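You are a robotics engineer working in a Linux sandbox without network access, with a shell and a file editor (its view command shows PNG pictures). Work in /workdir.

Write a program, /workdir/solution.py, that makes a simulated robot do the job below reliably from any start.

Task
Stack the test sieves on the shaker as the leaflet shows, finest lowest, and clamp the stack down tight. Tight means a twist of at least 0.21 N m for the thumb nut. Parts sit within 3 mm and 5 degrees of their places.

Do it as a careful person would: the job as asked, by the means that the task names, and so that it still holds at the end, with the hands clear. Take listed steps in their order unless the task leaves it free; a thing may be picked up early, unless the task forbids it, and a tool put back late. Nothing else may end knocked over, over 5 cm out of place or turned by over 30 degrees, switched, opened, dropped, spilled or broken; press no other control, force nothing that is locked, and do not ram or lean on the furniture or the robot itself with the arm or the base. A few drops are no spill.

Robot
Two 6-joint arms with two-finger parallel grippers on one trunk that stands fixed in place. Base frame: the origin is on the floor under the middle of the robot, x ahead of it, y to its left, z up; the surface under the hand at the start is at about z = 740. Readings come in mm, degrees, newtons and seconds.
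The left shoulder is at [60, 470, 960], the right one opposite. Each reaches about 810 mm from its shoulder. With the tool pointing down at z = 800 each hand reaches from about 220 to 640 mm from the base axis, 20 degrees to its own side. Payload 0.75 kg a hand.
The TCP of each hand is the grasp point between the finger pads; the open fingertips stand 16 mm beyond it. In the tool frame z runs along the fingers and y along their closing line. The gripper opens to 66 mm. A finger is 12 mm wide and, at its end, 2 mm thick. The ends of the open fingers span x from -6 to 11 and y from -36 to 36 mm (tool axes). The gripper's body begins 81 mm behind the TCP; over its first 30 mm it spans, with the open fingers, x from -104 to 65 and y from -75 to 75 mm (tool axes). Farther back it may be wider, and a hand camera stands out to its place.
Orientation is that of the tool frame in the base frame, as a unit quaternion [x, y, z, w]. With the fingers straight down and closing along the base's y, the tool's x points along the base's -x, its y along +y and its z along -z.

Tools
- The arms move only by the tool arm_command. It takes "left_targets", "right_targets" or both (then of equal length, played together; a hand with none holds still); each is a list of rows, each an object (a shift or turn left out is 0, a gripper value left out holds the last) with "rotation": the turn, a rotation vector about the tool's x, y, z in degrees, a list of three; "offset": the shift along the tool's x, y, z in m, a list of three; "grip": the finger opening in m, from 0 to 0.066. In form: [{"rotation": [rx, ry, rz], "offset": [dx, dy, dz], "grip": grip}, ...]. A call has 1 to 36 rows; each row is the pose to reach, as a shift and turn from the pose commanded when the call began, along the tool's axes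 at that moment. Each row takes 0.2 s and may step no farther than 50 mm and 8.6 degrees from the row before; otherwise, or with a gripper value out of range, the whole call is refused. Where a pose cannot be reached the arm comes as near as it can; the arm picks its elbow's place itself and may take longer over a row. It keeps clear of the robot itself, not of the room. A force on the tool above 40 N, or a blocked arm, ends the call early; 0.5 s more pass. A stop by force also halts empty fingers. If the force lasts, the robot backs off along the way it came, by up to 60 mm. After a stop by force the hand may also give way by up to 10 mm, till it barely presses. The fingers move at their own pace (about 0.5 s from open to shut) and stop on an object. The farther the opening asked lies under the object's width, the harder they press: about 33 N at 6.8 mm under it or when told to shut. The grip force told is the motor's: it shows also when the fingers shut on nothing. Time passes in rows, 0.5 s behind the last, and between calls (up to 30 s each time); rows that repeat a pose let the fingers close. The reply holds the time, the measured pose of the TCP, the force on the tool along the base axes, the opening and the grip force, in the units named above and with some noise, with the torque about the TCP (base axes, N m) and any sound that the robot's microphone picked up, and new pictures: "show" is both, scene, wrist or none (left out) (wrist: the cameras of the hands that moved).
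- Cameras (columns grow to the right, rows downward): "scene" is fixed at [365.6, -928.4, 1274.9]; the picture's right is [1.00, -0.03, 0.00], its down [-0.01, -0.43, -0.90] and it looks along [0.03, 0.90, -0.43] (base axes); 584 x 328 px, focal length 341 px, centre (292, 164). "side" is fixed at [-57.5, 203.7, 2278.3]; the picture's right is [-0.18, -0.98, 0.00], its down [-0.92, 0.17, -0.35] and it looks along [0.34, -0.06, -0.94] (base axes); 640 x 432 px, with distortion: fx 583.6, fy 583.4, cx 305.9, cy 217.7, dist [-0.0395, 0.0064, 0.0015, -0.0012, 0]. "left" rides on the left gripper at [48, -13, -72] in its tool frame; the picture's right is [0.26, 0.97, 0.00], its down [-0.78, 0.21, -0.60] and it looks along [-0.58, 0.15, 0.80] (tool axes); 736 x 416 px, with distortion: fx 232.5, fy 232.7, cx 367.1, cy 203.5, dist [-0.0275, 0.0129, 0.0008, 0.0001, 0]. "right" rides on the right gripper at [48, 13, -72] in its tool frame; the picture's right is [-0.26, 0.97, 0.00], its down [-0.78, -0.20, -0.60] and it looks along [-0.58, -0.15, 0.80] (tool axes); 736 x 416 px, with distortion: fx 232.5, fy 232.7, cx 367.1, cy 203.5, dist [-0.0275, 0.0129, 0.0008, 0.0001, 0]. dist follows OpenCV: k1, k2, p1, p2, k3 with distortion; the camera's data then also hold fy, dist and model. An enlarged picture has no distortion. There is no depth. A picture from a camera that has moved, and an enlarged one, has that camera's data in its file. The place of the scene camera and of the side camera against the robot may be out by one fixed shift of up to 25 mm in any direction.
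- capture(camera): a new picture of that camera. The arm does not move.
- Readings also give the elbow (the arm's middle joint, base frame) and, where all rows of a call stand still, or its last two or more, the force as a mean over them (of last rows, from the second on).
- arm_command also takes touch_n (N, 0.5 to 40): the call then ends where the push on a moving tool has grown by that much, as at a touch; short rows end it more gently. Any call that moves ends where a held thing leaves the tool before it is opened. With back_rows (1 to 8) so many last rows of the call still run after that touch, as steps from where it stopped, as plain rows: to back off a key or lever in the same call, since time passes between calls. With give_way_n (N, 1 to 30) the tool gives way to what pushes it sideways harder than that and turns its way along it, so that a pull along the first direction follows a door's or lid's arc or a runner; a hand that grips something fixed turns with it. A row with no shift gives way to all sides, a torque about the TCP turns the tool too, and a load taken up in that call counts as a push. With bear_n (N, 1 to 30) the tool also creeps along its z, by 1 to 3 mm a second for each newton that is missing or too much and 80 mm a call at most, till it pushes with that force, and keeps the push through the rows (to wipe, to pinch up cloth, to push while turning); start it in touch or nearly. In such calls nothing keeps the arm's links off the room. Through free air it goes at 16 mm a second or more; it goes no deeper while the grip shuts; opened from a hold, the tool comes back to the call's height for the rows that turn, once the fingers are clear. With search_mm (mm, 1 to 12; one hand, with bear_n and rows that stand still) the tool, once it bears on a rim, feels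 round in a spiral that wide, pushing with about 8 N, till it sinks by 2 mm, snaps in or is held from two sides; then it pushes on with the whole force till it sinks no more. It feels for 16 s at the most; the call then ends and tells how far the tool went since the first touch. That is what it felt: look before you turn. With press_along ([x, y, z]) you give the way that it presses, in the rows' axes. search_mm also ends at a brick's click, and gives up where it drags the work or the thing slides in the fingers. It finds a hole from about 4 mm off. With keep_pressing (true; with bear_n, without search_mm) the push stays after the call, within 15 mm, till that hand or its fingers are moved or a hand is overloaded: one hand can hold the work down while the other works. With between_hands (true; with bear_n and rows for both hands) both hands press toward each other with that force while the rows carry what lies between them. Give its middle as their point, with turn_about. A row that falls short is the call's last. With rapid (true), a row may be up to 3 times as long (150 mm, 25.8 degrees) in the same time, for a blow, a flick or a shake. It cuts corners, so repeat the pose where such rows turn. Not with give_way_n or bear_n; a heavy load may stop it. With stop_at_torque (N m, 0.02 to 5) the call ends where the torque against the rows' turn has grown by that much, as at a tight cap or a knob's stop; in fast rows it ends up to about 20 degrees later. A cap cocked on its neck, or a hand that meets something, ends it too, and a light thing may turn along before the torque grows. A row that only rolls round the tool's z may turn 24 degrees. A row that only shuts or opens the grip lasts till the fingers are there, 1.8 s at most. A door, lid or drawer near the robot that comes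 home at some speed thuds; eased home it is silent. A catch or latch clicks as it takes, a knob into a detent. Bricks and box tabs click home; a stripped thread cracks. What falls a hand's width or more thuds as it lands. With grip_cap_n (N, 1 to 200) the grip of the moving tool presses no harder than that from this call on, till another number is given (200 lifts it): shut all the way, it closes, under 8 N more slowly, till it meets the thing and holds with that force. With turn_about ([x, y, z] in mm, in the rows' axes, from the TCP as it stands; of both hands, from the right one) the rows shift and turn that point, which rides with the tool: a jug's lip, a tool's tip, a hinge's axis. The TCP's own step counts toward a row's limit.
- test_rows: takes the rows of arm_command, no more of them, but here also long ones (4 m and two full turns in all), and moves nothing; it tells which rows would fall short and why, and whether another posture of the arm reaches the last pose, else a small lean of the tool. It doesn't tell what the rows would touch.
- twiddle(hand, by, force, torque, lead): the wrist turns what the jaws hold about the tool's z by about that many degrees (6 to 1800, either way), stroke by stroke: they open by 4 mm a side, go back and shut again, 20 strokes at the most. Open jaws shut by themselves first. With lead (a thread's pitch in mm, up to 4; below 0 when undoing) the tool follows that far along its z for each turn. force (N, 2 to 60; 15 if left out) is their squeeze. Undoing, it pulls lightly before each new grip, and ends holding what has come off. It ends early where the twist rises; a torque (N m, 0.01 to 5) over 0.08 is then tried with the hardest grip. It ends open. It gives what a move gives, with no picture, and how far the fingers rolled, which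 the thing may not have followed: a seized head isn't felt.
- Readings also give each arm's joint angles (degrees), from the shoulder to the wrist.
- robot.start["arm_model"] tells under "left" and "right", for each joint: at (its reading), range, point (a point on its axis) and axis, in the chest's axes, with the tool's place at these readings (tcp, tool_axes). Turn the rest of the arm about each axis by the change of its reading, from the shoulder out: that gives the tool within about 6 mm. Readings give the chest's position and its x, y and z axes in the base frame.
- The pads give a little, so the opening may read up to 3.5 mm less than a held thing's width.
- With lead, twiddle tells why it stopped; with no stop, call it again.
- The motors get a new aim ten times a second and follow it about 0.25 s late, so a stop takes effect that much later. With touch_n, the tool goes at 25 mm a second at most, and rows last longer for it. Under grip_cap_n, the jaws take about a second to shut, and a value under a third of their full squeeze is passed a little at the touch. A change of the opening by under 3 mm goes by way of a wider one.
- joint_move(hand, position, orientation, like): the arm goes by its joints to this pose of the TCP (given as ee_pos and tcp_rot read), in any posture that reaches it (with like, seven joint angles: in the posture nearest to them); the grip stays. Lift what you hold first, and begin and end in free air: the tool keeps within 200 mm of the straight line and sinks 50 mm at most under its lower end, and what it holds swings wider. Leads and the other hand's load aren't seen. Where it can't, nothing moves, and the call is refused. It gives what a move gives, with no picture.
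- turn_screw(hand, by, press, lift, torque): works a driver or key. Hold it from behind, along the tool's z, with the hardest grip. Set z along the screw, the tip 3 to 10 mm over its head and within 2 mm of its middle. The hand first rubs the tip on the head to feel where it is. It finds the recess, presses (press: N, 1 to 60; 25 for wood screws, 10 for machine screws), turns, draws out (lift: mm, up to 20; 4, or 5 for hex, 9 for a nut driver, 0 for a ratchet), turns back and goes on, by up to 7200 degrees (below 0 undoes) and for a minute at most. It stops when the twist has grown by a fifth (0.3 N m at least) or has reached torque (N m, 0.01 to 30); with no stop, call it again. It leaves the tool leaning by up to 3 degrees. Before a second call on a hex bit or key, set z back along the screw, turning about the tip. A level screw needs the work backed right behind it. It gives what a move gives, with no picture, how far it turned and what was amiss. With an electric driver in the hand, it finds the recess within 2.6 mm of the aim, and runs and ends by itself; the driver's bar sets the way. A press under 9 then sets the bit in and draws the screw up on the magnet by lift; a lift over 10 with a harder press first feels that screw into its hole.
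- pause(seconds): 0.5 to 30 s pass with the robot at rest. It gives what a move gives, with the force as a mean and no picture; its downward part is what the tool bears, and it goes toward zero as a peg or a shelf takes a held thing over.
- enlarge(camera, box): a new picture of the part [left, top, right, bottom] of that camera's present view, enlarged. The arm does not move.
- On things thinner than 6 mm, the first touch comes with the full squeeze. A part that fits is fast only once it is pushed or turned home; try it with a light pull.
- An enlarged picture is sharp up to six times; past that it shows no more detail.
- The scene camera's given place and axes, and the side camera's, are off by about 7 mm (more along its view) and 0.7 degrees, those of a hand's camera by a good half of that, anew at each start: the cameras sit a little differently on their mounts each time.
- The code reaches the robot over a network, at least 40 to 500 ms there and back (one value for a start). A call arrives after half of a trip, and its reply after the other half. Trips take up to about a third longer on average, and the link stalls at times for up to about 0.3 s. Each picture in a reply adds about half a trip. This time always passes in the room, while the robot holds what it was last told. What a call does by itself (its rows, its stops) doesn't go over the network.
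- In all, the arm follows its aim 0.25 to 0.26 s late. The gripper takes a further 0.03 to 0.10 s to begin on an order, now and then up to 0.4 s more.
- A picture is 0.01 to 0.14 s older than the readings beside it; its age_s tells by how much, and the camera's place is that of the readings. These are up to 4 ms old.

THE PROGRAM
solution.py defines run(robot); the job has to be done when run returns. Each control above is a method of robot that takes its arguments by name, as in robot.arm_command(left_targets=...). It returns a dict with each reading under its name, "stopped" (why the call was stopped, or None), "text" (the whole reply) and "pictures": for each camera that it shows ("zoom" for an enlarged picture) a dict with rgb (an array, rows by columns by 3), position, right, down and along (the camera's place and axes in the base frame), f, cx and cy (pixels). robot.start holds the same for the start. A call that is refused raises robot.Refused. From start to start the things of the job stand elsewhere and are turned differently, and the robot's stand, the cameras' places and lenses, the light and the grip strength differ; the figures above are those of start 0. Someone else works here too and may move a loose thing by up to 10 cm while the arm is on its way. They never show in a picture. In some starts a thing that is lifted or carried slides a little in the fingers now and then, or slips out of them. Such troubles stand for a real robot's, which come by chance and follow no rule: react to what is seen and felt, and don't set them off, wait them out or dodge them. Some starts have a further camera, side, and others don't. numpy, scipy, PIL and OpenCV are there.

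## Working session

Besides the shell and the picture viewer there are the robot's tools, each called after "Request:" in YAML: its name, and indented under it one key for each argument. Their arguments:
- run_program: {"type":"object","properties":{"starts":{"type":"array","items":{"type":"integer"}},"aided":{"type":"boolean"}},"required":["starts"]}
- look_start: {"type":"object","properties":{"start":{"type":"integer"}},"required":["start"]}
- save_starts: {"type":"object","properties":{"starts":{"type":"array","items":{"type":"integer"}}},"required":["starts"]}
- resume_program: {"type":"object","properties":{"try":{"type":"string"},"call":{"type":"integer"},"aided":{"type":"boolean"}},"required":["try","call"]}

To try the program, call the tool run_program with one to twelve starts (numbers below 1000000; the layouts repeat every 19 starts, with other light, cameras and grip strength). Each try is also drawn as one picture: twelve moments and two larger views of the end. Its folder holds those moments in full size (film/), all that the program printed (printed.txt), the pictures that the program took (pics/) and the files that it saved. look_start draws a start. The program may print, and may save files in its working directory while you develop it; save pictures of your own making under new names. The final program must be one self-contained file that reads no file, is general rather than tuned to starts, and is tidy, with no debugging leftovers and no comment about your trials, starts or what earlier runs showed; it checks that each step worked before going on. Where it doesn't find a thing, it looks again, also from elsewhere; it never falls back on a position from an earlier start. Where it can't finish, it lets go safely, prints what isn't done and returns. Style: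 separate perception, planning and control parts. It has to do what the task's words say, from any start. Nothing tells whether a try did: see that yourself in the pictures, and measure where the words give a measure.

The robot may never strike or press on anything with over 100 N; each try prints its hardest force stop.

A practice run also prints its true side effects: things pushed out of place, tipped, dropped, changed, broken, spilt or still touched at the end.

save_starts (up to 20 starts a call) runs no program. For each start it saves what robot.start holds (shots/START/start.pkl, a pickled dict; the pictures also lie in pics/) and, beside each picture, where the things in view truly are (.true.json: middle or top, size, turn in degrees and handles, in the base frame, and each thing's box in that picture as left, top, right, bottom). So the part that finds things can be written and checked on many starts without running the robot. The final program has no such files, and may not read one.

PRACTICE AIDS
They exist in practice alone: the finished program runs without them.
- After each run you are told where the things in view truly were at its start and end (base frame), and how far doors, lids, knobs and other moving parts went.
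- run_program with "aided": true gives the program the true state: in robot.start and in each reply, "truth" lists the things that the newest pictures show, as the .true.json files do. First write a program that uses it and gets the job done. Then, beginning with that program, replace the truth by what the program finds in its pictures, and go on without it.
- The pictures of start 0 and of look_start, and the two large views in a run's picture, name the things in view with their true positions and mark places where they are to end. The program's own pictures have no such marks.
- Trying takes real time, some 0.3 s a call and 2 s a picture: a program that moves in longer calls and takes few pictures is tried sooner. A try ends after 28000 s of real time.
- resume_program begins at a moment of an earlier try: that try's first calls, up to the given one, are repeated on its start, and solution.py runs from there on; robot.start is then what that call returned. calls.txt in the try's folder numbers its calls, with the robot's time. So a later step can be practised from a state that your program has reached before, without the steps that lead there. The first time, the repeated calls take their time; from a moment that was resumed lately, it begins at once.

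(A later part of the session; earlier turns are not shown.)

```bash
cd /workdir && cat src/f_plan.py src/g_control.py
```

```text
# ---------------------------------------------------------------- planning

def box_points(low, high, spacing):
    """Points on the faces of a box."""
    axes = [np.linspace(a, b, 2 + int((b - a) / spacing)) for a, b in zip(low, high)]
    points = np.stack(np.meshgrid(*axes), -1).reshape(-1, 3)
    return points[((points == low) | (points == high)).any(1)]


def gripper_points(opening):
    """Points on the gripper, in the tool frame."""
    points = [box_points((-30, -75, -105), (30, 75, -81), 9), box_points((-104, -22, -150), (-30, 22, -108), 9),
              box_points((40, -25, -92), (66, 25, -68), 9), box_points((-38, -45, -215), (38, 45, -105), 16)]
    for rise, side in itertools.product(np.arange(0, 95, 6.0), (-1, 1)):
        y = sorted(side * (opening / 2 + np.array([0, Fingers.thickness + 0.47 * rise])))
        points.append(box_points((max(-30, Fingers.far - 0.38 * rise), y[0], Fingers.tip - rise),
                                 (min(30, Fingers.near + 0.33 * rise), y[1], Fingers.tip - rise), 9))
    return np.unique(np.vstack(points), axis=0)


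class Grip:
    """A way to hold a part: which hand, how it leans, and its spin about the part's upright axis."""

    def __init__(self, hand, shape, twist, lean, spin):
        self.hand, self.shape, self.twist, self.lean, self.spin = hand, shape, twist, lean, spin
        self.style = hand, twist, lean

    def spun(self, spin):
        return Grip(self.hand, self.shape, self.twist, self.lean, spin)

    def tool(self, pose):
        """The tool's pose on a part at pose; the spin counts from the base's x.

        Leaning fingers grip higher, so that their lowest corner stays as high.
        """
        higher = shift(z=5 * (math.cos(self.lean) + abs(math.sin(self.lean)) - 1))
        return (pose @ turn_z(self.spin - heading(pose)) @ shift(*self.shape.pinch) @ higher
                @ tool_down(self.twist, self.lean) @ inv(Fingers.pinch))


class Move:
    """One pick and place: the grip, the turn on the way, and the spot on the table if it is only a stopover."""

    def __init__(self, cost, grip, turn, spot=None):
        self.cost, self.grip, self.turn, self.spot = cost, grip, turn, spot


class Planner:
    SPINS = np.arange(24) * 15 * DEG
    WIDE, ROOMY = 30.0, 12.0
    BEAM = block((-500, -2000, 0), (176, 2000, 865))
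    STACKED = [prism(Sieve.radius, 0, 155), block((-12, -95, 172), (12, 95, 204))]

    def __init__(self, belief):
        self.belief, self.bodies = belief, belief.bodies
        self.clouds, self.reserved, self.backdrop, self.busy = {}, [], None, None

    @contextmanager
    def minding(self, hand):
        """Plans made inside keep clear of this arm, where it is now."""
        self.busy = hand
        try:
            yield
        finally:
            self.busy = None

    def fence(self):
        """The leaflet leans back behind the parts on the left: marks that space as one to stay out of."""
        x, y = self.bodies["shaker"].pose[:2, 3]
        back = max([x + 120] + [body.pose[0, 3] + min(body.shape.radius, 40) for body in self.belief.known()
                               if body.pose[1, 3] > y + 60]) + 25 - x
        slope = 28 * DEG
        self.backdrop = np.array([[-math.cos(slope), 0, math.sin(slope), back * math.cos(slope) + 45 * math.sin(slope)],
                                  [0, -1, 0, 0], [0, 0, 1, -225]])

    def gap(self, points, skip=()):
        """How far these points stay from the things that stand about, up to WIDE."""
        least = self.WIDE
        for body in self.belief.known():
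            if body.holder or body in skip:
                continue
            shaker = body.name == "shaker"
            local = carry(inv(body.pose), points[points[:, 2] < body.pose[2, 3] + (230 if shaker else 0) + 1.5 * self.WIDE])
            if shaker and len(local) and self.backdrop is not None:
                behind = distance_to(self.backdrop, local).min()
                least = min(least, max(behind, 18 + behind / 3))
            local = local[(abs(local[:, :2]) < body.shape.radius + self.WIDE).all(1)]
            if len(local):
                solids = body.shape.solids + (self.reserved if shaker else [])
                least = min(least, *(distance_to(solid, local).min() for solid in solids))
        return least

    def clearance(self, hand, q, opening, load=None, skip=(), table=False):
        """How far the hand, its forearm and its load stay from other things, and from the robot's beam."""
        size = 4 * math.ceil(opening / 4)
        if size not in self.clouds:
            self.clouds[size] = gripper_points(size)
        tool, frames = self.belief.tool(hand, q), self.belief.chains[hand].frames(q)
        forearm = np.linspace(frames[2, :3, 3], frames[3, :3, 3], 24)
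        side = 35 * frames[2, :3, 1]
        points = [carry(tool, self.clouds[size])] + [forearm + k * side - (0, 0, 40) for k in (-1, -0.5, 0, 0.5, 1)]
        if load:
            outline_ = load.shape.stencil[::3, :3]
            points += [carry(tool @ load.pose, outline_), carry(tool @ load.pose, outline_ * (1, 1, 0) - (0, 0, load.shape.height))]
        points = np.vstack(points)
        gaps = [self.gap(points, skip), distance_to(self.BEAM, points).min(), points[:, 2].min() - TABLE_Z if table else self.WIDE]
        if self.busy == OTHER[hand]:
            gaps.append(cdist(points, self.belief.chains[self.busy].bones(self.belief.postures[self.busy])).min() - 90)
        return min(gaps)

    def cost(self, hand, tool, opening, skip=(), rises=(0, 30), least=4.0):
        """What it costs to stand at this pose and straight above it; infinite where that cannot be done."""
        chain, total = self.belief.chains[hand], 0.0
        if chain.too_far(tool):
            return math.inf
        postures = [self.belief.posture_for(hand, shift(z=rise) @ tool, 1) for rise in rises]
        if min(map(chain.room, postures)) < 2.5 * DEG:
            return math.inf
        for q in postures:
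            gap = self.clearance(hand, q, opening, skip=skip)
            if gap < least:
                return math.inf
            total += (max(0, 20 - gap) / 10) ** 2 + (max(0, 22 * DEG - chain.room(q, 12 * DEG)) / (10 * DEG)) ** 2 + 0.03 * q[5] ** 2
        return total / len(rises)

    def grips(self, shape, spins):
        return [Grip(hand, shape, twist, lean * DEG, spin)
                for hand, twist, lean, spin in itertools.product(HANDS, shape.twists, shape.leans, spins)]

    def grip_cost(self, body, grip, pose, rises=(0, 30)):
        blind = 2.0 if body.name not in RINGS and grip.lean < 0 else 0.0
        return self.cost(grip.hand, grip.tool(pose), grip.shape.opening, (body,), rises) + (grip.lean / (32 * DEG)) ** 2 + blind

    def ranked(self, body, grips, pose, rises=(0, 30)):
        costs = [(self.grip_cost(body, grip, pose, rises), grip) for grip in grips]
        return sorted((pair for pair in costs if pair[0] < math.inf), key=lambda pair: pair[0])

    def spins_on(self, body, pose):
        return heading(pose) + (np.array([0, math.pi]) if body.shape.period else self.SPINS)

    def spins_for(self, body, end_spin, end):
        """The spins at which to take a part so that it comes to lie as end does."""
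        if body.shape.period or body.label_known:
            return end_spin - heading(end) + heading(body.pose) + np.array([0, math.pi])
        return self.SPINS

    def spots(self, body, effort):
        """Free places on the table round the shaker, with their crowding; effort says which come first."""
        x, y = self.bodies["shaker"].pose[:2, 3]
        radius = min(body.shape.radius, 60)
        disc = np.vstack([circle(r, TABLE_Z + 6, 16)[:, :3] for r in (radius, radius / 2, 1)])
        places = np.array(list(itertools.product(np.arange(-185, 70, 17) + x, np.arange(-340, 400, 17) + y)))
        gaps = np.array([self.gap(disc + (*place, 0), (body,)) for place in places])
        order = 2.5 * (self.WIDE - gaps) + [effort(place) for place in places]
        order[gaps < 11] = math.inf
        while order.min() < math.inf:
            best = order.argmin()
            yield upright(*places[best], TABLE_Z + body.shape.height), ((self.WIDE - gaps[best]) / 15) ** 2
            order[norm(places - places[best], axis=1) < 40] = math.inf

    def resting_place(self, hand, body):
        """A free place on the table, near by, where the hand can put down what it holds."""
        now = self.belief.place(body)
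        for spot, _ in self.spots(body, lambda place: norm(place - now[:2, 3])):
            for turn in sorted(wrap(self.SPINS[::2]), key=abs):
                pose = spot @ turn_z(heading(now) + turn)
                if self.cost(hand, pose @ inv(body.pose), body.shape.opening) < 4:
                    return pose
        raise Trouble(f"no free place to put the {body.name} down")

    def move(self, body, seat, endings):
        """The next move toward the seat, where endings are the grips that work there, with their costs."""
        best, costs = Move(math.inf, None, 0), {}
        for cost, ending in endings:
            for spin in self.spins_for(body, ending.spin, seat) if cost < best.cost else ():
                total = cost + self.kept_cost(costs, body, ending.spun(spin), body.pose)
                if total < best.cost:
                    best = Move(total, ending.spun(spin), ending.spin - spin)
        if endings and best.cost > endings[0][0] + 5:
            best = min(best, self.stopover(body, seat, endings), key=lambda move: move.cost)
        if not best.grip:
            raise Trouble(f"no way to bring the {body.name} to its place")
        return best

    def kept_cost(self, costs, body, grip, pose):
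        key = grip.style, round(grip.spin / DEG) % 360
        if key not in costs:
            costs[key] = self.grip_cost(body, grip, pose)
        return costs[key]

    def lies(self, body, grips, pose, spot):
        """The cheapest move between pose and spot for each way that the part may lie at the spot."""
        best, costs = {}, {}
        for (cost, grip), spin in itertools.product(grips, self.SPINS):
            lie = round((heading(pose) + spin - grip.spin) / DEG) % 180 if body.shape.period or body.label_known else 0
            cost += self.kept_cost(costs, body, grip.spun(spin), spot)
            if cost < (best[lie].cost if lie in best else math.inf):
                best[lie] = Move(cost, grip, spin - grip.spin, spot)
        return best

    def stopover(self, body, seat, endings):
        """A move to a place on the table from which the part can be taken to its seat."""
        def varied(grips):
            styles = list(dict.fromkeys(grip.style for _, grip in grips))
            styles = [style for hand in HANDS for style in [style for style in styles if style[0] == hand][:5]]
            return [pair for pair in grips if pair[1].style in styles]

        best = Move(math.inf, None, 0)
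        picks = varied(self.ranked(body, self.grips(body.shape, self.spins_on(body, body.pose)), body.pose))
        if not picks:
            return best
        shoulders = [self.belief.chains[grips[0][1].hand].shoulder[:2] for grips in (picks, endings)]
        spots = self.spots(body, lambda place: max(480, *(norm(place - shoulder) for shoulder in shoulders)))
        for tried, (spot, crowding) in enumerate(itertools.islice(spots, 30)):
            if best.grip and tried > 4:
                break
            onward = self.lies(body, varied(endings), seat, spot)
            for lie, move in self.lies(body, picks if onward else [], body.pose, spot).items():
                move.cost += 1.5 + crowding + (onward[lie].cost if lie in onward else math.inf)
                best = min(best, move, key=lambda move: move.cost)
        return best

    def margin(self, grip, pose, skip):
        """The room for error in a grip on a part at pose: to the things around, or to the joints' limits."""
        chain, tool = self.belief.chains[grip.hand], grip.tool(pose)
        if chain.too_far(tool):
            return -math.inf
        q = self.belief.posture_for(grip.hand, tool, 1)
        room = 3.5 * chain.room(q) / DEG
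        return room if room < -10 else min(room, self.clearance(grip.hand, q, grip.shape.opening, skip=skip))

    def loose(self):
        return [body for body in self.belief.known() if body.name != "shaker" and not body.placed]

    def ease(self, body, pose, enough=ROOMY):
        """The margin, up to enough, of the best grip on a part that lies alone at pose when the stack is built."""
        best, skip, self.reserved = -math.inf, self.loose(), self.STACKED
        for grip in self.grips(body.shape, self.spins_on(body, pose)):
            best = max(best, self.margin(grip, pose, skip))
            if best >= enough:
                break
        self.reserved = []
        return min(best, enough)

    def removal(self, body):
        """A move that takes a part to a free place at the front, if it can be gripped well where it is."""
        picks = [(cost, grip) for cost, grip in self.ranked(body, self.grips(body.shape, self.spins_on(body, body.pose)), body.pose)
                 if self.margin(grip, body.pose, (body,)) >= self.ROOMY][:8]
        if not picks:
            return None
        shoulder, front = self.belief.chains[picks[0][1].hand].shoulder[:2], self.bodies["shaker"].pose[0, 3]
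        spots = self.spots(body, lambda place: max(480, norm(place - shoulder)) + 3 * max(0, place[0] - front))
        moves = [(move.cost + crowding, move) for spot, crowding in itertools.islice(spots, 5)
                 for move in self.lies(body, picks, body.pose, spot).values()]
        if not moves:
            raise Trouble(f"no free place for the {body.name}")
        return min(moves, key=lambda pair: pair[0])[1]

    def lane(self, radius, start, end, skip):
        """How far a disc that slides over the table stays from other things."""
        ring = circle(radius, TABLE_Z + 12, 36)[:, :3]
        return self.gap(np.vstack([ring + point * (1, 1, 0) for point in np.linspace(start, end, 8)]), skip)

    def hooking(self, body, hook, skip):
        """The margin, the grip and the place of the roomiest way to set a hook or a lasso in."""
        def setting(grip, angles):
            side, swerve, lean = np.clip(angles, (-720, -hook.swerve, -52), (720, hook.swerve, 52)) * DEG
            point = body.pose[:3, 3] + hook.aside * toward(side) + (0, 0, hook.rise)
            grip = Grip(grip.hand, hook, grip.twist, lean, side + swerve)
            margin = max(self.margin(grip, shift(*point), skip), -99)
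            return min(margin, 3 * self.lane(hook.radius, point, point, skip)) if margin > 0 else margin, grip, point

        seeds = [(grip, np.array([side, grip.spin, grip.lean]) / DEG) for side in self.SPINS
                 for grip in self.grips(hook, np.linspace(-1, 1, 2 + hook.swerve // 25) * hook.swerve * DEG)]
        found = []
        for grip, angles in sorted(seeds, key=lambda seed: -setting(*seed)[0])[:6]:
< truncated lines 277-301 >
... the {nut.name} out")
        return grip, shift(*point), *max(options, key=lambda option: option[0])[1:]

    def sweep(self, nut):
        """The best way to turn a nut on its stud: grips that follow each other clockwise."""
        best, spins = (math.inf, None), np.arange(150, -151, -10) * DEG
        for hand, lean in itertools.product(HANDS, [lean for lean in Nut.leans if lean >= 0]):
            grips = [Grip(hand, nut.shape, 0, lean * DEG, spin) for spin in spins]
            costs = [self.cost(hand, grip.tool(nut.pose), Nut.opening, (nut,), (8, 0), 1) for grip in grips]
            runs = [(np.mean(costs[a:b]) + max(costs[a:b]) / 2 + 30 / (b - a - 1) + (lean / 32) ** 2, grips[a:b])
                    for a, b in itertools.combinations(range(len(spins) + 1), 2) if 5 < b - a < 20]
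            best = min(best, *runs, key=lambda run: run[0])
        if best[1] is None:
            raise Trouble(f"no room to turn the {nut.name}")
        return best[1]

    def viewpoint(self, hand, target, opening, slant, distances, dislike):
        """A tool pose for a look at the target, and its cost.

        The line of sight slants by this angle from the fingers; dislike gives a cost for the eye's place.
        """
        x, y, _ = target - self.belief.chains[hand].shoulder
        ahead, mount, best = math.atan2(y, x), self.belief.mount(hand), (math.inf, None)
        for (far, distance), lean, swing in itertools.product(enumerate(distances), (22, 8, 36), (0, -30, 30, -60, 60)):
            tool = tool_down(ahead + swing * DEG, lean * DEG)
            ray = (tool @ turn_y(-slant))[:3, 2]
            eye = target - distance * ray
            effort = 0.8 * far + abs(lean - 22) / 25 + abs(swing) / 100 + dislike(eye)
            if effort < best[0]:
                tool[:3, 3] = eye - (tool @ mount)[:3, 3]
                effort += self.cost(hand, tool, opening, rises=(0,), least=18)
                effort += (self.WIDE - self.gap(np.linspace(target - 60 * ray, eye, 30))) / 12
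                best = min(best, (effort, tool), key=lambda pair: pair[0])
        return best

    def straight(self, hand, start, end):
        """Postures along the straight line between two tool poses, without the first."""
        step = to_step(inv(start) @ end)
        count = 1 + int(max(norm(step[:3]) / 15, norm(step[3:]) / (8 * DEG)))
        return [self.belief.posture_for(hand, blend(start, end, (i + 1) / count)) for i in range(count)]

    def route(self, hand, goal, opening, load=None):
        """Postures that take the tool to goal well clear of everything, by way of one free pose near each end."""
        chain, start = self.belief.chains[hand], self.belief.tool(hand)
        end = self.belief.posture_for(hand, goal)
        if chain.room(end) < 1.5 * DEG:
            raise Trouble("a pose is out of reach")
        ends = [self.clearance(hand, q, opening, load, table=True) for q in (self.belief.postures[hand], end)]

        def risk(path, floor):
            if min(map(chain.room, path)) < min(1.5 * DEG, chain.room(self.belief.postures[hand]) - DEG):
                return math.inf
            gaps = np.array([self.clearance(hand, q, opening, load, table=True) for q in path])
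            return math.inf if gaps.min() < floor else (np.maximum(0, 24 - gaps) ** 2).sum()

        def ways_out(pose, gap):
            inward = (chain.shoulder - pose[:3, 3]) * (1, 1, 0)
            inward /= norm(inward)
            high = max(0, 1045 - pose[2, 3])
            steps = [(0, 0, 40), (0, 0, 90), (-80, 0, 25), (-110, 0, 70), 50 * inward + (0, 0, 50), 130 * inward + (0, 0, 70),
                     40 * inward + (0, 0, high), 130 * inward + (0, 0, high), (-110, 0, high)]
            found = [(0.0, [self.belief.posture_for(hand, pose)])]
            for step in steps:
                path = found[0][1] + self.straight(hand, pose, shift(*step) @ pose)
                found.append((norm(step) + risk(path[1:], min(gap - 1.5, 8)), path))
            return [way for way in found if way[0] < math.inf]

        def span(a, b):
            return norm((a - b) * (450, 400, 300, 150, 150, 60))

        options = sorted(((out + into + span(a[-1], b[-1]), a, b) for (out, a), (into, b)
                          in itertools.product(ways_out(start, ends[0]), ways_out(goal, ends[1]))), key=lambda way: way[0])
        best, best_path = math.inf, None
        for length, a, b in options:
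            if length > best:
                break
            middle = list(np.linspace(a[-1], b[-1], 2 + int(span(a[-1], b[-1]) / 15))[1:])
            length += risk(middle, min(min(ends) - 1.5, 8))
            if length < best:
                best, best_path = length, a[1:] + middle + b[-2::-1]
        if best_path is None:
            raise Trouble("no free way for the arm")
        return best_path


# ----------------------------------------------------------------- control

def read_tool(reply, hand):
    pose = shift(*reply[hand + "_ee_pos"])
    pose[:3, :3] = Rotation.from_quat(reply[hand + "_tcp_rot"]).as_matrix()
    return pose


def read_camera(picture):
    pose = shift(*picture["position"])
    pose[:3, :3] = Rotation.from_matrix(np.c_[picture["right"], picture["down"], picture["along"]]).as_matrix()
    return pose


class Arm:
    """Drives one arm.

    plan is the posture it should be in, aim the one that the motors are told, q the one it is in. Each
    joint trails its aim by a sag under load and by its friction, on the side that it last turned to.
    """

    def __init__(self, robot, hand, belief):
        self.robot, self.hand, self.belief, self.chain = robot, hand, belief, belief.chains[hand]
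        self.load, self.shut = None, False
        self.read(robot.start)
        self.forget_aim()

    def read(self, reply):
        self.opening, self.angles = reply[self.hand + "_gripper_width"], list(reply[self.hand + "_joint angles"])
        self.belief.openings[self.hand] = self.opening
        self.wrench = np.r_[reply[self.hand + "_wrist_force"], reply[self.hand + "_ft_torque"]]
        self.stand_at(read_tool(reply, self.hand))

    def stand_at(self, pose):
        self.q = self.chain.joints(pose)
        self.belief.moved(self.hand, self.q)

    def tool(self):
        return self.belief.tool(self.hand)

    def lag(self, q):
        on_elbow = 0.49 * math.sin(q[1] + q[2]) + 0.08 * math.sin(q[1] + q[2] + q[4])
        on_shoulder = on_elbow + 0.73 * math.sin(q[1])
        sag = np.array([0, -1.28 * on_shoulder, -1.25 * on_elbow, 0, -0.07, 0])
        friction = np.array([0.25, 0.87 * max(on_shoulder, 0.3), 1.05 * on_elbow, 0.2, 0.15, 0.33])
        return (sag + self.sides * friction) * DEG

    def forget_aim(self):
        self.plan, self.aim, self.sides, self.aim_known = self.q, self.q, np.zeros(6), False

    def reset_aim(self):
        """Rows count from an aim that is not told; a move to an absolute pose makes it known."""
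        self.plan = self.q
        self.glide(self.q + self.lag(self.q))

    def glide(self, aim):
        """One short move by the joints, which ends more exactly than rows do."""
        pose = self.chain.tool(aim)
        try:
            reply = self.robot.joint_move(hand=self.hand, position=pose[:3, 3].tolist(),
                                          orientation=Rotation.from_matrix(pose[:3, :3]).as_quat().tolist(),
                                          like=self.angles)
        except self.robot.Refused:
            return self.play([aim])
        self.aim, self.aim_known = aim, True
        self.take(reply)

    def take(self, reply):
        self.read(reply)
        if reply["stopped"] or "out of reach" in reply["text"]:
            self.forget_aim()
            raise Stopped(f"the {self.hand} arm stopped: {reply['stopped'] or 'out of reach'}")

    def play(self, aims, grip=None, **options):
        """Takes the aim through these postures, a row each."""
        queue, rows = list(aims), []
        self.shut = self.shut if grip is None else grip == 0
        start = last = self.chain.tool(self.aim)
        previous = self.aim
        while queue:
            pose = self.chain.tool(queue[0])
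            step, total = to_step(inv(last) @ pose), to_step(inv(start) @ pose)
            if norm(step[:3]) > 48 or norm(step[3:]) > 8.3 * DEG:
                queue.insert(0, (previous + queue[0]) / 2)
                continue
            rows.append({"offset": (total[:3] / 1000).tolist(), "rotation": (total[3:] / DEG).tolist()})
            if grip is not None:
                rows[-1]["grip"] = grip / 1000
            previous, last = queue.pop(0), pose
            if not queue or len(rows) == 36 or norm(total[3:]) > 150 * DEG:
                reply = self.robot.arm_command(**{self.hand + "_targets": rows}, **options)
                self.aim, start, rows = previous, last, []
                self.take(reply)

    def grip(self, opening, **options):
        self.play([self.aim], opening, **options)

    def spaced(self, path, stride, swing):
        """Postures along a path from the planned one, one a row, eased in and out."""
        path = np.array([self.plan, *path])
        fine = np.vstack([path[:1]] + [np.linspace(a, b, 2 + int(abs(b - a).max() / (2 * DEG)))[1:]
                                       for a, b in zip(path, path[1:])])
        tools = [self.chain.tool(q) for q in fine]
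        steps = np.array([to_step(inv(a) @ b) for a, b in zip(tools, tools[1:])])
        time = np.r_[0, np.cumsum(np.maximum(norm(steps[:, :3], axis=1) / stride, norm(steps[:, 3:], axis=1) / swing) + 1e-9)]
        count = math.ceil(time[-1] + 1) if time[-1] > 0.5 else 1
        speed = np.minimum(1, np.minimum(np.arange(count) + 1, count - np.arange(count)) / 2)
        marks = np.cumsum(speed) / speed.sum() * time[-1]
        return np.array([np.interp(marks, time, column) for column in fine.T]).T

    def follow(self, path, stride=32.0, swing=7 * DEG, grip=None, **options):
        """Follows postures, leading each joint by its lag."""
        aims, turned = [], self.plan
        for self.plan in self.spaced(path, stride, swing):
            going = abs(self.plan - turned) > 0.06 * DEG
            self.sides = np.where(going, np.sign(self.plan - turned), self.sides)
            turned = np.where(going, self.plan, turned)
            aims.append(self.plan + self.lag(self.plan))
        self.play(aims, grip, **options)

    def lift(self, height):
        self.slide(np.array([0, 0, height]), 12.0)

    def sink(self, depth):
        """Goes straight down: the waist is given no lead, so that it stays put, and shoulder and elbow keep theirs."""
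        q = self.chain.joints(shift(z=-depth) @ self.chain.tool(self.plan))
        self.sides = np.r_[0, self.sides[1:3], self.sides_for(q)[3:]]
        self.plan = q
        self.glide(q + self.lag(q))

    def slide(self, way, stride):
        """Goes straight by this way from the planned pose."""
        pose = self.belief.tool(self.hand, self.plan)
        self.follow([self.belief.posture_for(self.hand, shift(*share * way) @ pose)
                     for share in np.linspace(0, 1, 2 + int(norm(way) / 6))[1:]], stride)

    def feel_down(self):
        """Feels round on what the load stands on until it sinks into its hole, if there is one near."""
        self.read(self.robot.arm_command(**{self.hand + "_targets": [{}] * 2}, bear_n=5, search_mm=2.5,
                                         press_along=(-self.tool()[2, :3]).tolist()))
        self.forget_aim()
        self.reset_aim()

    def sides_for(self, q):
        return np.where(abs(q - self.plan) > 0.06 * DEG, np.sign(q - self.plan), self.sides)

    def step_to(self, q):
        self.sides, self.plan = self.sides_for(q), q
        self.glide(q + self.lag(q))

    def miss(self, goal, spot):
        """The shift of a spot that rides with the tool, and the turn, that are left to the goal; base axes."""
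        tool = self.tool()
        return np.r_[carry(goal, spot) - carry(tool, spot), to_step(goal @ inv(tool))[3:]]

    def dock(self, goal, spot, angle):
        """Corrects what is left to the goal; turns smaller than angle are let be.

        The arm backs off and comes down again with every joint turning the same way each time, so
        that friction leaves the same lag each time.
        """
        miss, centre = self.miss(goal, spot), carry(self.tool(), spot)
        miss[3:] *= norm(miss[3:]) > angle
        miss[:3] *= 1 - 0.4 * np.exp(-(miss[:3] / 1.2) ** 2)
        true = shift(*centre) @ to_pose(miss) @ shift(*-centre) @ self.belief.tool(self.hand, self.plan)
        end = self.belief.posture_for(self.hand, true)
        pose = self.chain.tool(end)
        back = self.chain.joints(shift(z=8) @ pose)
        back[:3] = np.minimum(back, end - 0.5 * DEG)[:3]
        wrist = self.chain.frames(back)[3, :3, 3] - self.chain.frames(end)[3, :3, 3]
        self.step_to(self.chain.joints(shift(*wrist) @ pose))
        self.step_to(end)

    def near(self, goal, spot, across, height, angle):
        miss = self.miss(goal, spot)
        return norm(miss[:2]) < across and abs(miss[2]) < height and norm(miss[3:]) < angle

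    def settle(self, goal, spot, across, height, angle, tries=5):
        for _ in range(tries):
            if self.near(goal, spot, across, height, angle):
                return True
            self.dock(goal, spot, 0.85 * angle)
        return self.near(goal, spot, across, height, angle)


class Eyes:
    """Takes pictures with the hands' cameras."""
    AHEAD = (160, 0, 576, 235)

    def __init__(self, robot, arms):
        self.robot, self.arms = robot, arms
        self.lenses = {hand: View(hand, robot.start["pictures"][hand], arms[hand].opening) for hand in HANDS}

    def picture(self, hand, box=None):
        arm = self.arms[hand]
        if box is None:
            picture = self.robot.capture(camera=hand)["pictures"][hand]
        else:
            picture = self.robot.enlarge(camera=hand, box=[int(round(edge)) for edge in box])["pictures"]["zoom"]
        arm.stand_at(read_camera(picture) @ inv(arm.belief.mounts[hand]))
        return View(hand, picture, arm.opening)

    def on(self, hand, *bodies):
        """An enlarged picture that takes in these bodies."""
        lens, belief = self.lenses[hand], self.arms[hand].belief
        points = np.vstack([carry(belief.sight(hand, body)[0], body.shape.stencil[:, :3] - (0, 0, depth))
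                            for body in bodies for depth in (0, body.shape.height)])
        pixels = np.clip(lens.project(points), 0, lens.size)
        low, high = pixels.min(0) - 16, pixels.max(0) + 16
        least = points[:, 2].min() / lens.focal[0]
        size = lens.size * np.clip(((high - low) / lens.size).max(), min(0.25 / least, 0.6), 1)
        corner = np.clip((low + high - size) / 2, 0, lens.size - size)
        return self.picture(hand, [*corner, *(corner + size)] if size[0] < 0.9 * lens.size[0] else None)
```

```bash
cd /workdir && cat src/h_job.py
```

```text
# --------------------------------------------------------------------- job

class Job:
    STATIONS = [("left", 440, 110, 10), ("left", 335, 110, 0), ("left", 335, 480, 0), ("left", 440, 480, 10),
                ("right", 335, -290, 0), ("right", 440, -290, 10), ("right", 335, -110, 0), ("right", 410, -110, 10),
                ("left", 440, 300, 10), ("left", 335, 300, 0), ("right", 440, -470, 10), ("right", 335, -470, 0)]
    ROUNDS = [(-15, 0), (15, 16), (-40, 8)]
    SIDE = {"left": 1, "right": -1}
    ASIDE = [(0, 0), (0, 0), (0, 0), (-1, 0.6), (1, 0.6), (0, -1.2)]
    TIGHT = 0.21

    def __init__(self, robot):
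        start = robot.start
        self.robot = robot
        self.belief = Belief({hand: Chain(start["arm_model"][hand], start["chest position"]) for hand in HANDS},
                             {hand: inv(read_tool(start, hand)) @ read_camera(start["pictures"][hand]) for hand in HANDS}, SHAPES)
        self.bodies, self.scene, self.planner = self.belief.bodies, Scene(self.belief), Planner(self.belief)
        self.shaker = self.bodies["shaker"]
        self.arms = {hand: Arm(robot, hand, self.belief) for hand in HANDS}
        self.eyes = Eyes(robot, self.arms)
        self.parked, self.tight, self.studs = set(), set(), {}

    # Moving

    def go(self, hand, goal, opening=None):
        """Takes one hand to a pose by a free way, after getting the other out of the way."""
        for other in set(HANDS) - {hand} - self.parked:
            self.park(other)
        self.parked.discard(hand)
        self.travel(self.arms[hand], goal, opening)

    def travel(self, arm, goal, opening=None):
        if not arm.aim_known:
            arm.reset_aim()
        with self.planner.minding(OTHER[arm.hand]):
            path = self.planner.route(arm.hand, goal, max(opening or 0, arm.opening), arm.load)
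        arm.follow(path, grip=opening)

    def park(self, hand):
        self.travel(self.arms[hand], shift(320, 430 * self.SIDE[hand], 1080) @ tool_down(0))
        self.parked.add(hand)

    # Looking

    def survey(self, wanted):
        """Looks over the table, from one station after another, until these things are found."""
        for (swing, farther), (hand, x, y, lean) in itertools.product(self.ROUNDS, self.STATIONS):
            if all(body.pose is not None for body in wanted):
                return
            pose = shift(x, y, 1060 - lean) @ tool_down(self.SIDE[hand] * swing * DEG, (lean + farther) * DEG)
            if self.planner.cost(hand, pose, 4, rises=(0,)) < math.inf:
                self.go(hand, pose, 4)
                view = self.eyes.picture(hand, Eyes.AHEAD)
                self.scene.sweep(view)
                self.read_labels(view)
                if self.shaker.pose is not None:
                    self.planner.fence()
        for body in wanted:
            if body.pose is None:
                raise Trouble(f"the {body.name} is not to be seen")

    def read_labels(self, view):
        for name in RINGS[1:]:
            body = self.bodies[name]
            if body.pose is not None and not (body.label_known or body.placed or body.holder) and self.scene.shown(view, body) > 0.8:
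                self.scene.read_label(view, body)

    def inspect(self, body, eyes=()):
        """Takes a close look at a part on the table, from elsewhere than these eyes; returns the picture."""
        options = {hand: self.planner.viewpoint(hand, body.pose[:3, 3], 4, 18 * DEG, (160, 220, 300),
                                                lambda eye: sum(9 for other in eyes if norm(eye - other) < 60))
                   for hand in HANDS}
        hand = min(HANDS, key=lambda hand: options[hand][0])
        if options[hand][1] is not None:
            self.go(hand, options[hand][1], 4)
            view = self.eyes.on(hand, body)
            self.find_again(view, body)
            return view

    def find_labels(self, body):
        """Looks at a sieve from one or two sides, to find its labels."""
        eyes = []
        while body.name in RINGS[1:] and not body.label_known and len(eyes) < 2:
            view = self.inspect(body, eyes)
            if view is None:
                return
            eyes.append(self.belief.camera(view.hand)[:3, 3])
            self.scene.read_label(view, body)

    def watcher(self, arm, angle):
        """Brings the other hand to where it sees this one's load from the side, and returns it.

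        It looks at about this angle to the holder's own view.
        """
        other, target = self.arms[OTHER[arm.hand]], self.belief.place(arm.load)[:3, 3]
        across = (turn_z(heading(arm.tool()) + angle))[:3, 1]
        with self.planner.minding(arm.hand):
            _, tool = self.planner.viewpoint(other.hand, target, 66, 55 * DEG, (260, 330, 400),
                                             lambda eye: 4 * abs((eye - target) @ across / norm(eye - target)))
        if tool is None:
            raise Trouble(f"no view of the {arm.load.name} from the side")
        self.parked.discard(other.hand)
        self.travel(other, tool, 66)
        return other

    def find_again(self, view, body):
        """Tracks a part that should stand on the table, or gives it up for lost."""
        if not self.scene.track(view, body, 0.65):
            body.pose = None
            self.scene.sweep(self.eyes.picture(view.hand))
            raise Trouble(f"the {body.name} is not where it was")

    def holds(self, arm, view):
        return arm.opening > arm.load.shape.width - 5 and self.scene.track_load(view, arm.load)

    def check_load(self, arm, view):
        if not self.holds(arm, view):
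            raise Trouble(f"the {arm.load.name} is not in the hand")

    def track_stack(self, view):
        placed = sorted((body for body in self.belief.known() if body.placed), key=lambda body: body.pose[2, 3])
        for body in [self.shaker] + placed[-3 if self.bodies["yoke"].placed else -2:]:
            self.scene.track(view, body, 0.7, 0.04 if body is self.shaker else 0.12)
        for y in (-Shaker.span, Shaker.span) if self.bodies["cover"].placed else ():
            self.scene.track(view, self.shaker, 0.7, 0.15, Stud(y))

    # Picking and placing

    def come_down(self, arm, goal, opening, look):
        """Brings the tool down to goal() from above, looking twice on the way."""
        spot = Fingers.pinch[:3, 3]
        self.go(arm.hand, shift(z=45) @ goal(), opening)
        look()
        arm.dock(shift(z=17) @ goal(), spot, 0)
        look()
        arm.settle(shift(z=17) @ goal(), spot, 1.5, 3, 1.5 * DEG, 3)
        arm.sink(-arm.miss(goal(), spot)[2])

    def pick(self, body, grip, aside=np.zeros(3)):
        """Grips a part and lifts it; a hook sets in aside from the part's middle."""
        arm, spin = self.arms[grip.hand], grip.spin - heading(body.pose)
        self.come_down(arm, lambda: shift(*aside) @ grip.spun(heading(body.pose) + spin).tool(body.pose), grip.shape.opening,
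                       lambda: self.find_again(self.eyes.on(arm.hand, body), body))
        arm.grip(0)
        arm.load, body.placed = body, False
        drawn = aside * (1, 1, 0) + (grip.shape.pinch[0] - body.shape.pinch[0]) * toward(grip.spin)
        self.belief.assume(body, inv(arm.tool()) @ shift(*drawn) @ body.pose,
                           np.array((1.2, 1.2, 0.8, 1.5, 1.5, 0.7)) * (1 + norm(drawn) / 15), arm.hand)
        arm.lift(22)
        self.check_load(arm, self.eyes.on(arm.hand, body))

    def release(self, arm, rest, spread):
        """Opens the fingers and lifts them off the part, which should stay at rest."""
        body = arm.load
        arm.grip(body.shape.opening)
        arm.load = None
        self.belief.assume(body, rest, spread)
        arm.lift(30)
        return self.scene.track(self.eyes.on(arm.hand, body), body, 0.65)

    def set_down(self, arm, spot):
        body = arm.load
        self.go(arm.hand, shift(z=25) @ spot @ inv(body.pose))
        self.check_load(arm, self.eyes.on(arm.hand, body))
        arm.dock(shift(z=8) @ spot @ inv(body.pose), body.pose[:3, 3], 0)
        arm.sink(self.belief.place(body)[2, 3] - spot[2, 3] + 2.5)
        now = self.belief.place(body)
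        if not self.release(arm, upright(*now[:2, 3], spot[2, 3], heading(now)), (2, 2, 0.1, 0.1, 0.1, 1)):
            body.pose = None

    def recover(self):
        """Gets both hands empty."""
        for arm in self.arms.values():
            body = arm.load
            if not arm.aim_known and arm.shut:
                arm.reset_aim()
            if body and not self.holds(arm, self.eyes.on(arm.hand, body)):
                arm.load = body.pose = body.holder = None
            if arm.load:
                arm.lift(body.shape.entry + 10)
                self.set_down(arm, self.planner.resting_place(arm.hand, body))
            elif arm.shut:
                arm.grip(min(arm.opening + 18, 66))
                arm.lift(30)

    def seat(self, body, yaw=0.0):
        """Where a part belongs, a nut before it is turned down; yaw counts from the shaker's x."""
        if body.name in NUTS:
            return self.shaker.pose @ upright(0, self.studs[body.name], Shaker.tip + Nut.height - Nut.entry, yaw)
        order = STACK + ("yoke",)
        below = [self.bodies[name] for name in order[:order.index(body.name)]]
        height = Shaker.ring + sum(part.shape.pitch for part in below + [body])
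        off = np.zeros(2)
        if below and body.name in STACK:
            off = (inv(self.shaker.pose) @ below[-1].pose)[:2, 3]
            off *= max(0, 1 - 0.4 / (norm(off) + 1e-9))
        return self.shaker.pose @ upright(*off, height, yaw)

    def look_at_load(self, arm, watcher):
        view = self.eyes.on(arm.hand, arm.load)
        self.check_load(arm, view)
        self.track_stack(view)
        if watcher:
            view = self.eyes.on(watcher.hand, arm.load)
            self.track_stack(view)
            self.scene.track(view, arm.load, 0.7)

    def line_up(self, arm, watcher, goal):
        """Brings the held part to goal(), looking and correcting until it is there."""
        body = arm.load
        for _ in range(5):
            self.look_at_load(arm, watcher)
            tool, spot = goal() @ inv(body.pose), carry(body.pose, np.array([0, 0, -body.shape.height]))
            close = arm.near(tool, spot, 2.5, 4, 2 * DEG)
            if not arm.near(tool, spot, 5, 8, 4 * DEG):
                arm.dock(shift(z=2) @ tool, spot, 0)
            elif arm.settle(tool, spot, 0.65, 1.8, 1.0 * DEG) and close:
                return

    def lower(self, arm, goal):
        """Lowers the held part, first only a little way in, and tells whether it got down into its seat."""
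        body = arm.load

        def height():
            return self.belief.place(body)[2, 3] - goal[2, 3]

        arm.sink(height() - body.shape.entry + 3.5)
        if height() > body.shape.entry - 1.7 and body.name not in STACK:
            arm.feel_down()
        for push, enough in ((1, 1.6), (1.5, 2.6)):
            if height() > body.shape.entry - 1.2:
                break
            arm.sink(height() + push)
            if height() < enough:
                return True
        arm.lift(goal[2, 3] + body.shape.entry + 9 - (self.belief.tool(arm.hand, arm.plan) @ body.pose)[2, 3])
        return False

    def centre(self, arm):
        """Each ring has some play in the one below: draws the held one to the shaker's axis."""
        for _ in range(3):
            off = (inv(self.shaker.pose) @ self.belief.place(arm.load))[:2, 3]
            if norm(off) < 1.0:
                break
            way = -self.shaker.pose[:3, :2] @ off * min(1, 1.5 / norm(off))
            arm.step_to(self.belief.posture_for(arm.hand, shift(*way) @ self.belief.tool(arm.hand, arm.plan)))

    def insert(self, arm, yaw):
        """Brings the held part into its seat, and sees that it stays there."""
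        body, watcher = arm.load, None
        entry = body.shape.entry

        def goal(rise):
            return shift(z=rise) @ self.seat(body, yaw)

        self.go(arm.hand, goal(entry + 20) @ inv(body.pose))
        if body.name not in STACK:
            self.look_at_load(arm, self.watcher(arm, 0))
        for attempt, aside in enumerate(self.ASIDE):
            if body.name not in STACK or attempt > 1:
                watcher = self.watcher(arm, (attempt + 1) * 90 * DEG)
            self.line_up(arm, watcher, lambda: shift(*aside) @ goal(entry + 2.5))
            if self.lower(arm, goal(0)):
                break
        else:
            raise Trouble(f"the {body.name} does not go in")
        if body.name in STACK[1:]:
            self.centre(arm)
        seen = self.release(arm, goal(0), body.shape.settling)
        off = inv(goal(0)) @ body.pose
        if not seen or abs(off[2, 3]) > 1.8 or off[2, 3] + body.shape.radius * math.sin(tilt(off)) > 3.4:
            raise Trouble(f"the {body.name} does not sit in its place")
        self.belief.assume(body, goal(0) @ upright(*off[:2, 3], 0, heading(off)), (0.25, 0.25, 0.1, 0.1, 0.1, 0.3))
        body.placed = True

    def take(self, body, end, endings):
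        """Gets a part into a hand with one of the grips that work at the pose end, by way of stopovers if need be.

        Returns the arm, and the part's heading when it is there.
        """
        for _ in range(4):
            self.survey([body])
            self.find_labels(body)
            move = self.planner.move(body, end, endings)
            arm, yaw = self.arms[move.grip.hand], heading(body.pose) + move.turn
            self.pick(body, move.grip)
            if move.spot is None:
                return arm, yaw
            self.set_down(arm, move.spot @ turn_z(yaw))
        raise Trouble(f"the {body.name} does not get to its place")

    def stack(self, body):
        seat = self.seat(body, 90 * DEG if body.name == "yoke" else 0)
        grips = self.planner.grips(body.shape, self.planner.spins_on(body, seat))
        arm, yaw = self.take(body, seat, self.planner.ranked(body, grips, seat, (0, body.shape.entry + 16)))
        self.insert(arm, yaw - heading(self.shaker.pose))

    # Fetching from behind the shaker

    def move_away(self, body):
        """Takes a part to a free place at the front, and tells whether an ordinary grip could."""
        move = self.planner.removal(body)
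        if move:
            yaw = heading(body.pose) + move.turn
            self.pick(body, move.grip)
            self.set_down(self.arms[move.grip.hand], move.spot @ turn_z(yaw))
        return bool(move)

    def hook_out(self, ring):
        _, grip, point = self.planner.hooking(ring, Hook, (ring,))
        self.pick(ring, grip, point - ring.pose[:3, 3])
        self.set_down(self.arms[grip.hand], self.planner.resting_place(grip.hand, ring))

    def lasso_out(self, nut):
        pan = self.bodies["pan"]
        self.inspect(nut)
        grip, start, way, others = self.planner.drag(nut)
        if pan.placed or not all(self.move_away(part) for part in others):
            raise Trouble(f"the {nut.name} cannot be drawn out")
        aside = start[:3, 3] - nut.pose[:3, 3]
        arm, yaw = self.take(pan, start, [(0.0, grip)])
        self.come_down(arm, lambda: upright(*nut.pose[:3, 3] + aside, yaw) @ inv(pan.pose), None,
                       lambda: self.look_at_load(arm, None))
        arm.slide(way, 8.0)
        nut.pose = shift(*(aside + way * (1 - Lasso.slack / norm(way)))[:2]) @ nut.pose
        arm.slide(-8 * way / norm(way), 8.0)
        arm.lift(35)
        self.set_down(arm, self.planner.resting_place(arm.hand, pan))
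        nut.pose = None

    def fetch(self, body):
        """Sees to it that a part lies where it can be gripped at any stage of the job."""
        for _ in range(4):
            self.survey([body])
            if self.planner.ease(body, body.pose) >= Planner.ROOMY:
                return
            if not self.move_away(body):
                (self.lasso_out if body.name in NUTS else self.hook_out)(body)
        raise Trouble(f"the {body.name} does not come within reach")

    # Screwing

    def gap_under(self, arm, nut):
        """Looks how far a nut on its stud still is above the yoke."""
        self.belief.loosen(nut, (0, 0, 1.2, 0, 0, 0))
        view = self.eyes.on(arm.hand, nut)
        self.track_stack(view)
        return (inv(self.shaker.pose) @ nut.pose)[2, 3] - Nut.height - Shaker.shoulder - Yoke.height

    def swing(self, arm, nut, grips, press=0.0, **options):
        """Takes the hand round a nut's axis through these grips."""
        arm.follow([self.belief.posture_for(arm.hand, shift(z=-press) @ grip.tool(nut.pose)) for grip in grips],
                   swing=8 * DEG, **options)

    def stroke(self, arm, nut, sweep, press):
        """Grips the nut, turns it on and goes back; tells whether it turned freely all the way."""
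        arm.settle(sweep[0].tool(nut.pose), Fingers.pinch[:3, 3], 2.5, 2.5, 2 * DEG, 2)
        arm.grip(0)
        try:
            self.swing(arm, nut, sweep[1:], press, stop_at_torque=0.3)
        except Stopped:
            arm.grip(Nut.opening)
            arm.reset_aim()
            spin = heading(arm.tool() @ turn_y(math.pi))
            self.swing(arm, nut, [grip for grip in sweep[::-1] if grip.spin > spin] or sweep[:1])
            return False
        arm.grip(Nut.opening)
        nut.pose = shift(z=-Nut.lead * (sweep[0].spin - sweep[-1].spin) / (2 * math.pi)) @ nut.pose
        self.swing(arm, nut, sweep[-2::-1])
        return True

    def tighten(self, arm, nut, sweep):
        """Turns the nut on in small steps, and tells what twist it bore beyond the joints' friction."""
        start = max(1, len(sweep) // 2 - 3)
        self.swing(arm, nut, sweep[1:start + 1])
        friction, twists = arm.wrench[5], [0.0]
        arm.grip(0)
        for spin in np.arange(sweep[start].spin, max(sweep[-1].spin, sweep[start].spin - 55 * DEG), -3 * DEG)[1:]:
            self.swing(arm, nut, [sweep[0].spun(spin)])
            twists.append(arm.wrench[5] - friction)
            if min(twists[-2:]) > 2 * self.TIGHT:
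                break
        arm.grip(Nut.opening)
        self.swing(arm, nut, [grip for grip in sweep[::-1] if grip.spin > spin])
        return sorted(twists)[-2]

    def screw(self, nut):
        """Runs a nut down its stud, stroke by stroke, and tightens it."""
        sweep = self.planner.sweep(nut)
        arm = self.arms[sweep[0].hand]
        self.go(arm.hand, shift(z=25) @ sweep[0].tool(nut.pose), Nut.opening)
        gap = self.gap_under(arm, nut)
        arm.dock(sweep[0].tool(nut.pose), Fingers.pinch[:3, 3], 0)
        for _ in range(24):
            strokes = math.ceil(min(1.2, max(gap, 0.1) / Nut.lead) * 2 * math.pi / (sweep[0].spin - sweep[-1].spin))
            free = all(self.stroke(arm, nut, sweep, 2.0 if gap > 5 else 0.0) for _ in range(strokes))
            before, gap = gap, self.gap_under(arm, nut)
            stuck = not free or gap > before - 0.15
            if stuck and gap < 1.5 and self.tighten(arm, nut, sweep) > 1.45 * self.TIGHT:
                return arm.lift(35)
        raise Trouble(f"the {nut.name} does not get tight")

    # The whole job

    def persist(self, step, *arguments, tries=8):
        """Does a step, and after trouble clears up and does it again."""
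        for tries_left in reversed(range(tries)):
            try:
                self.recover()
                return step(*arguments)
            except (Trouble, self.robot.Refused, np.linalg.LinAlgError) as trouble:
                if not tries_left:
                    raise Trouble(str(trouble)) from trouble

    def begin(self):
        for hand in HANDS:
            self.scene.track_fingers(self.eyes.lenses[hand])
        self.persist(self.survey, self.bodies.values(), tries=2)
        for name in STACK + NUTS:
            self.persist(self.fetch, self.bodies[name])

    def build(self):
        for name in STACK + ("yoke",):
            self.persist(self.stack, self.bodies[name])

    def clamp(self):
        nuts = sorted((self.bodies[name] for name in NUTS), key=lambda nut: 0 if nut.pose is None else nut.pose[1, 3])
        self.studs = {nuts[0].name: -Shaker.span, nuts[1].name: Shaker.span}
        for nut in nuts:
            self.persist(self.stack, nut)
            self.persist(self.screw, nut)
            self.tight.add(nut.name)

    def undone(self):
        return ([f"{name} not in place" for name in STACK + ("yoke",) + NUTS if not self.bodies[name].placed]
                + [f"{name} not tight" for name in NUTS if name not in self.tight])

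    def run(self):
        try:
            self.begin()
            self.build()
            self.clamp()
            print("The sieves are stacked and clamped.")
        except Trouble as trouble:
            print(f"Not finished: {trouble}. Left: {', '.join(self.undone())}.")
        for hand in HANDS:
            try:
                self.persist(self.park, hand, tries=3)
            except Trouble as trouble:
                print(f"The {hand} hand is not clear: {trouble}.")


def run(robot):
    Job(robot).run()
```

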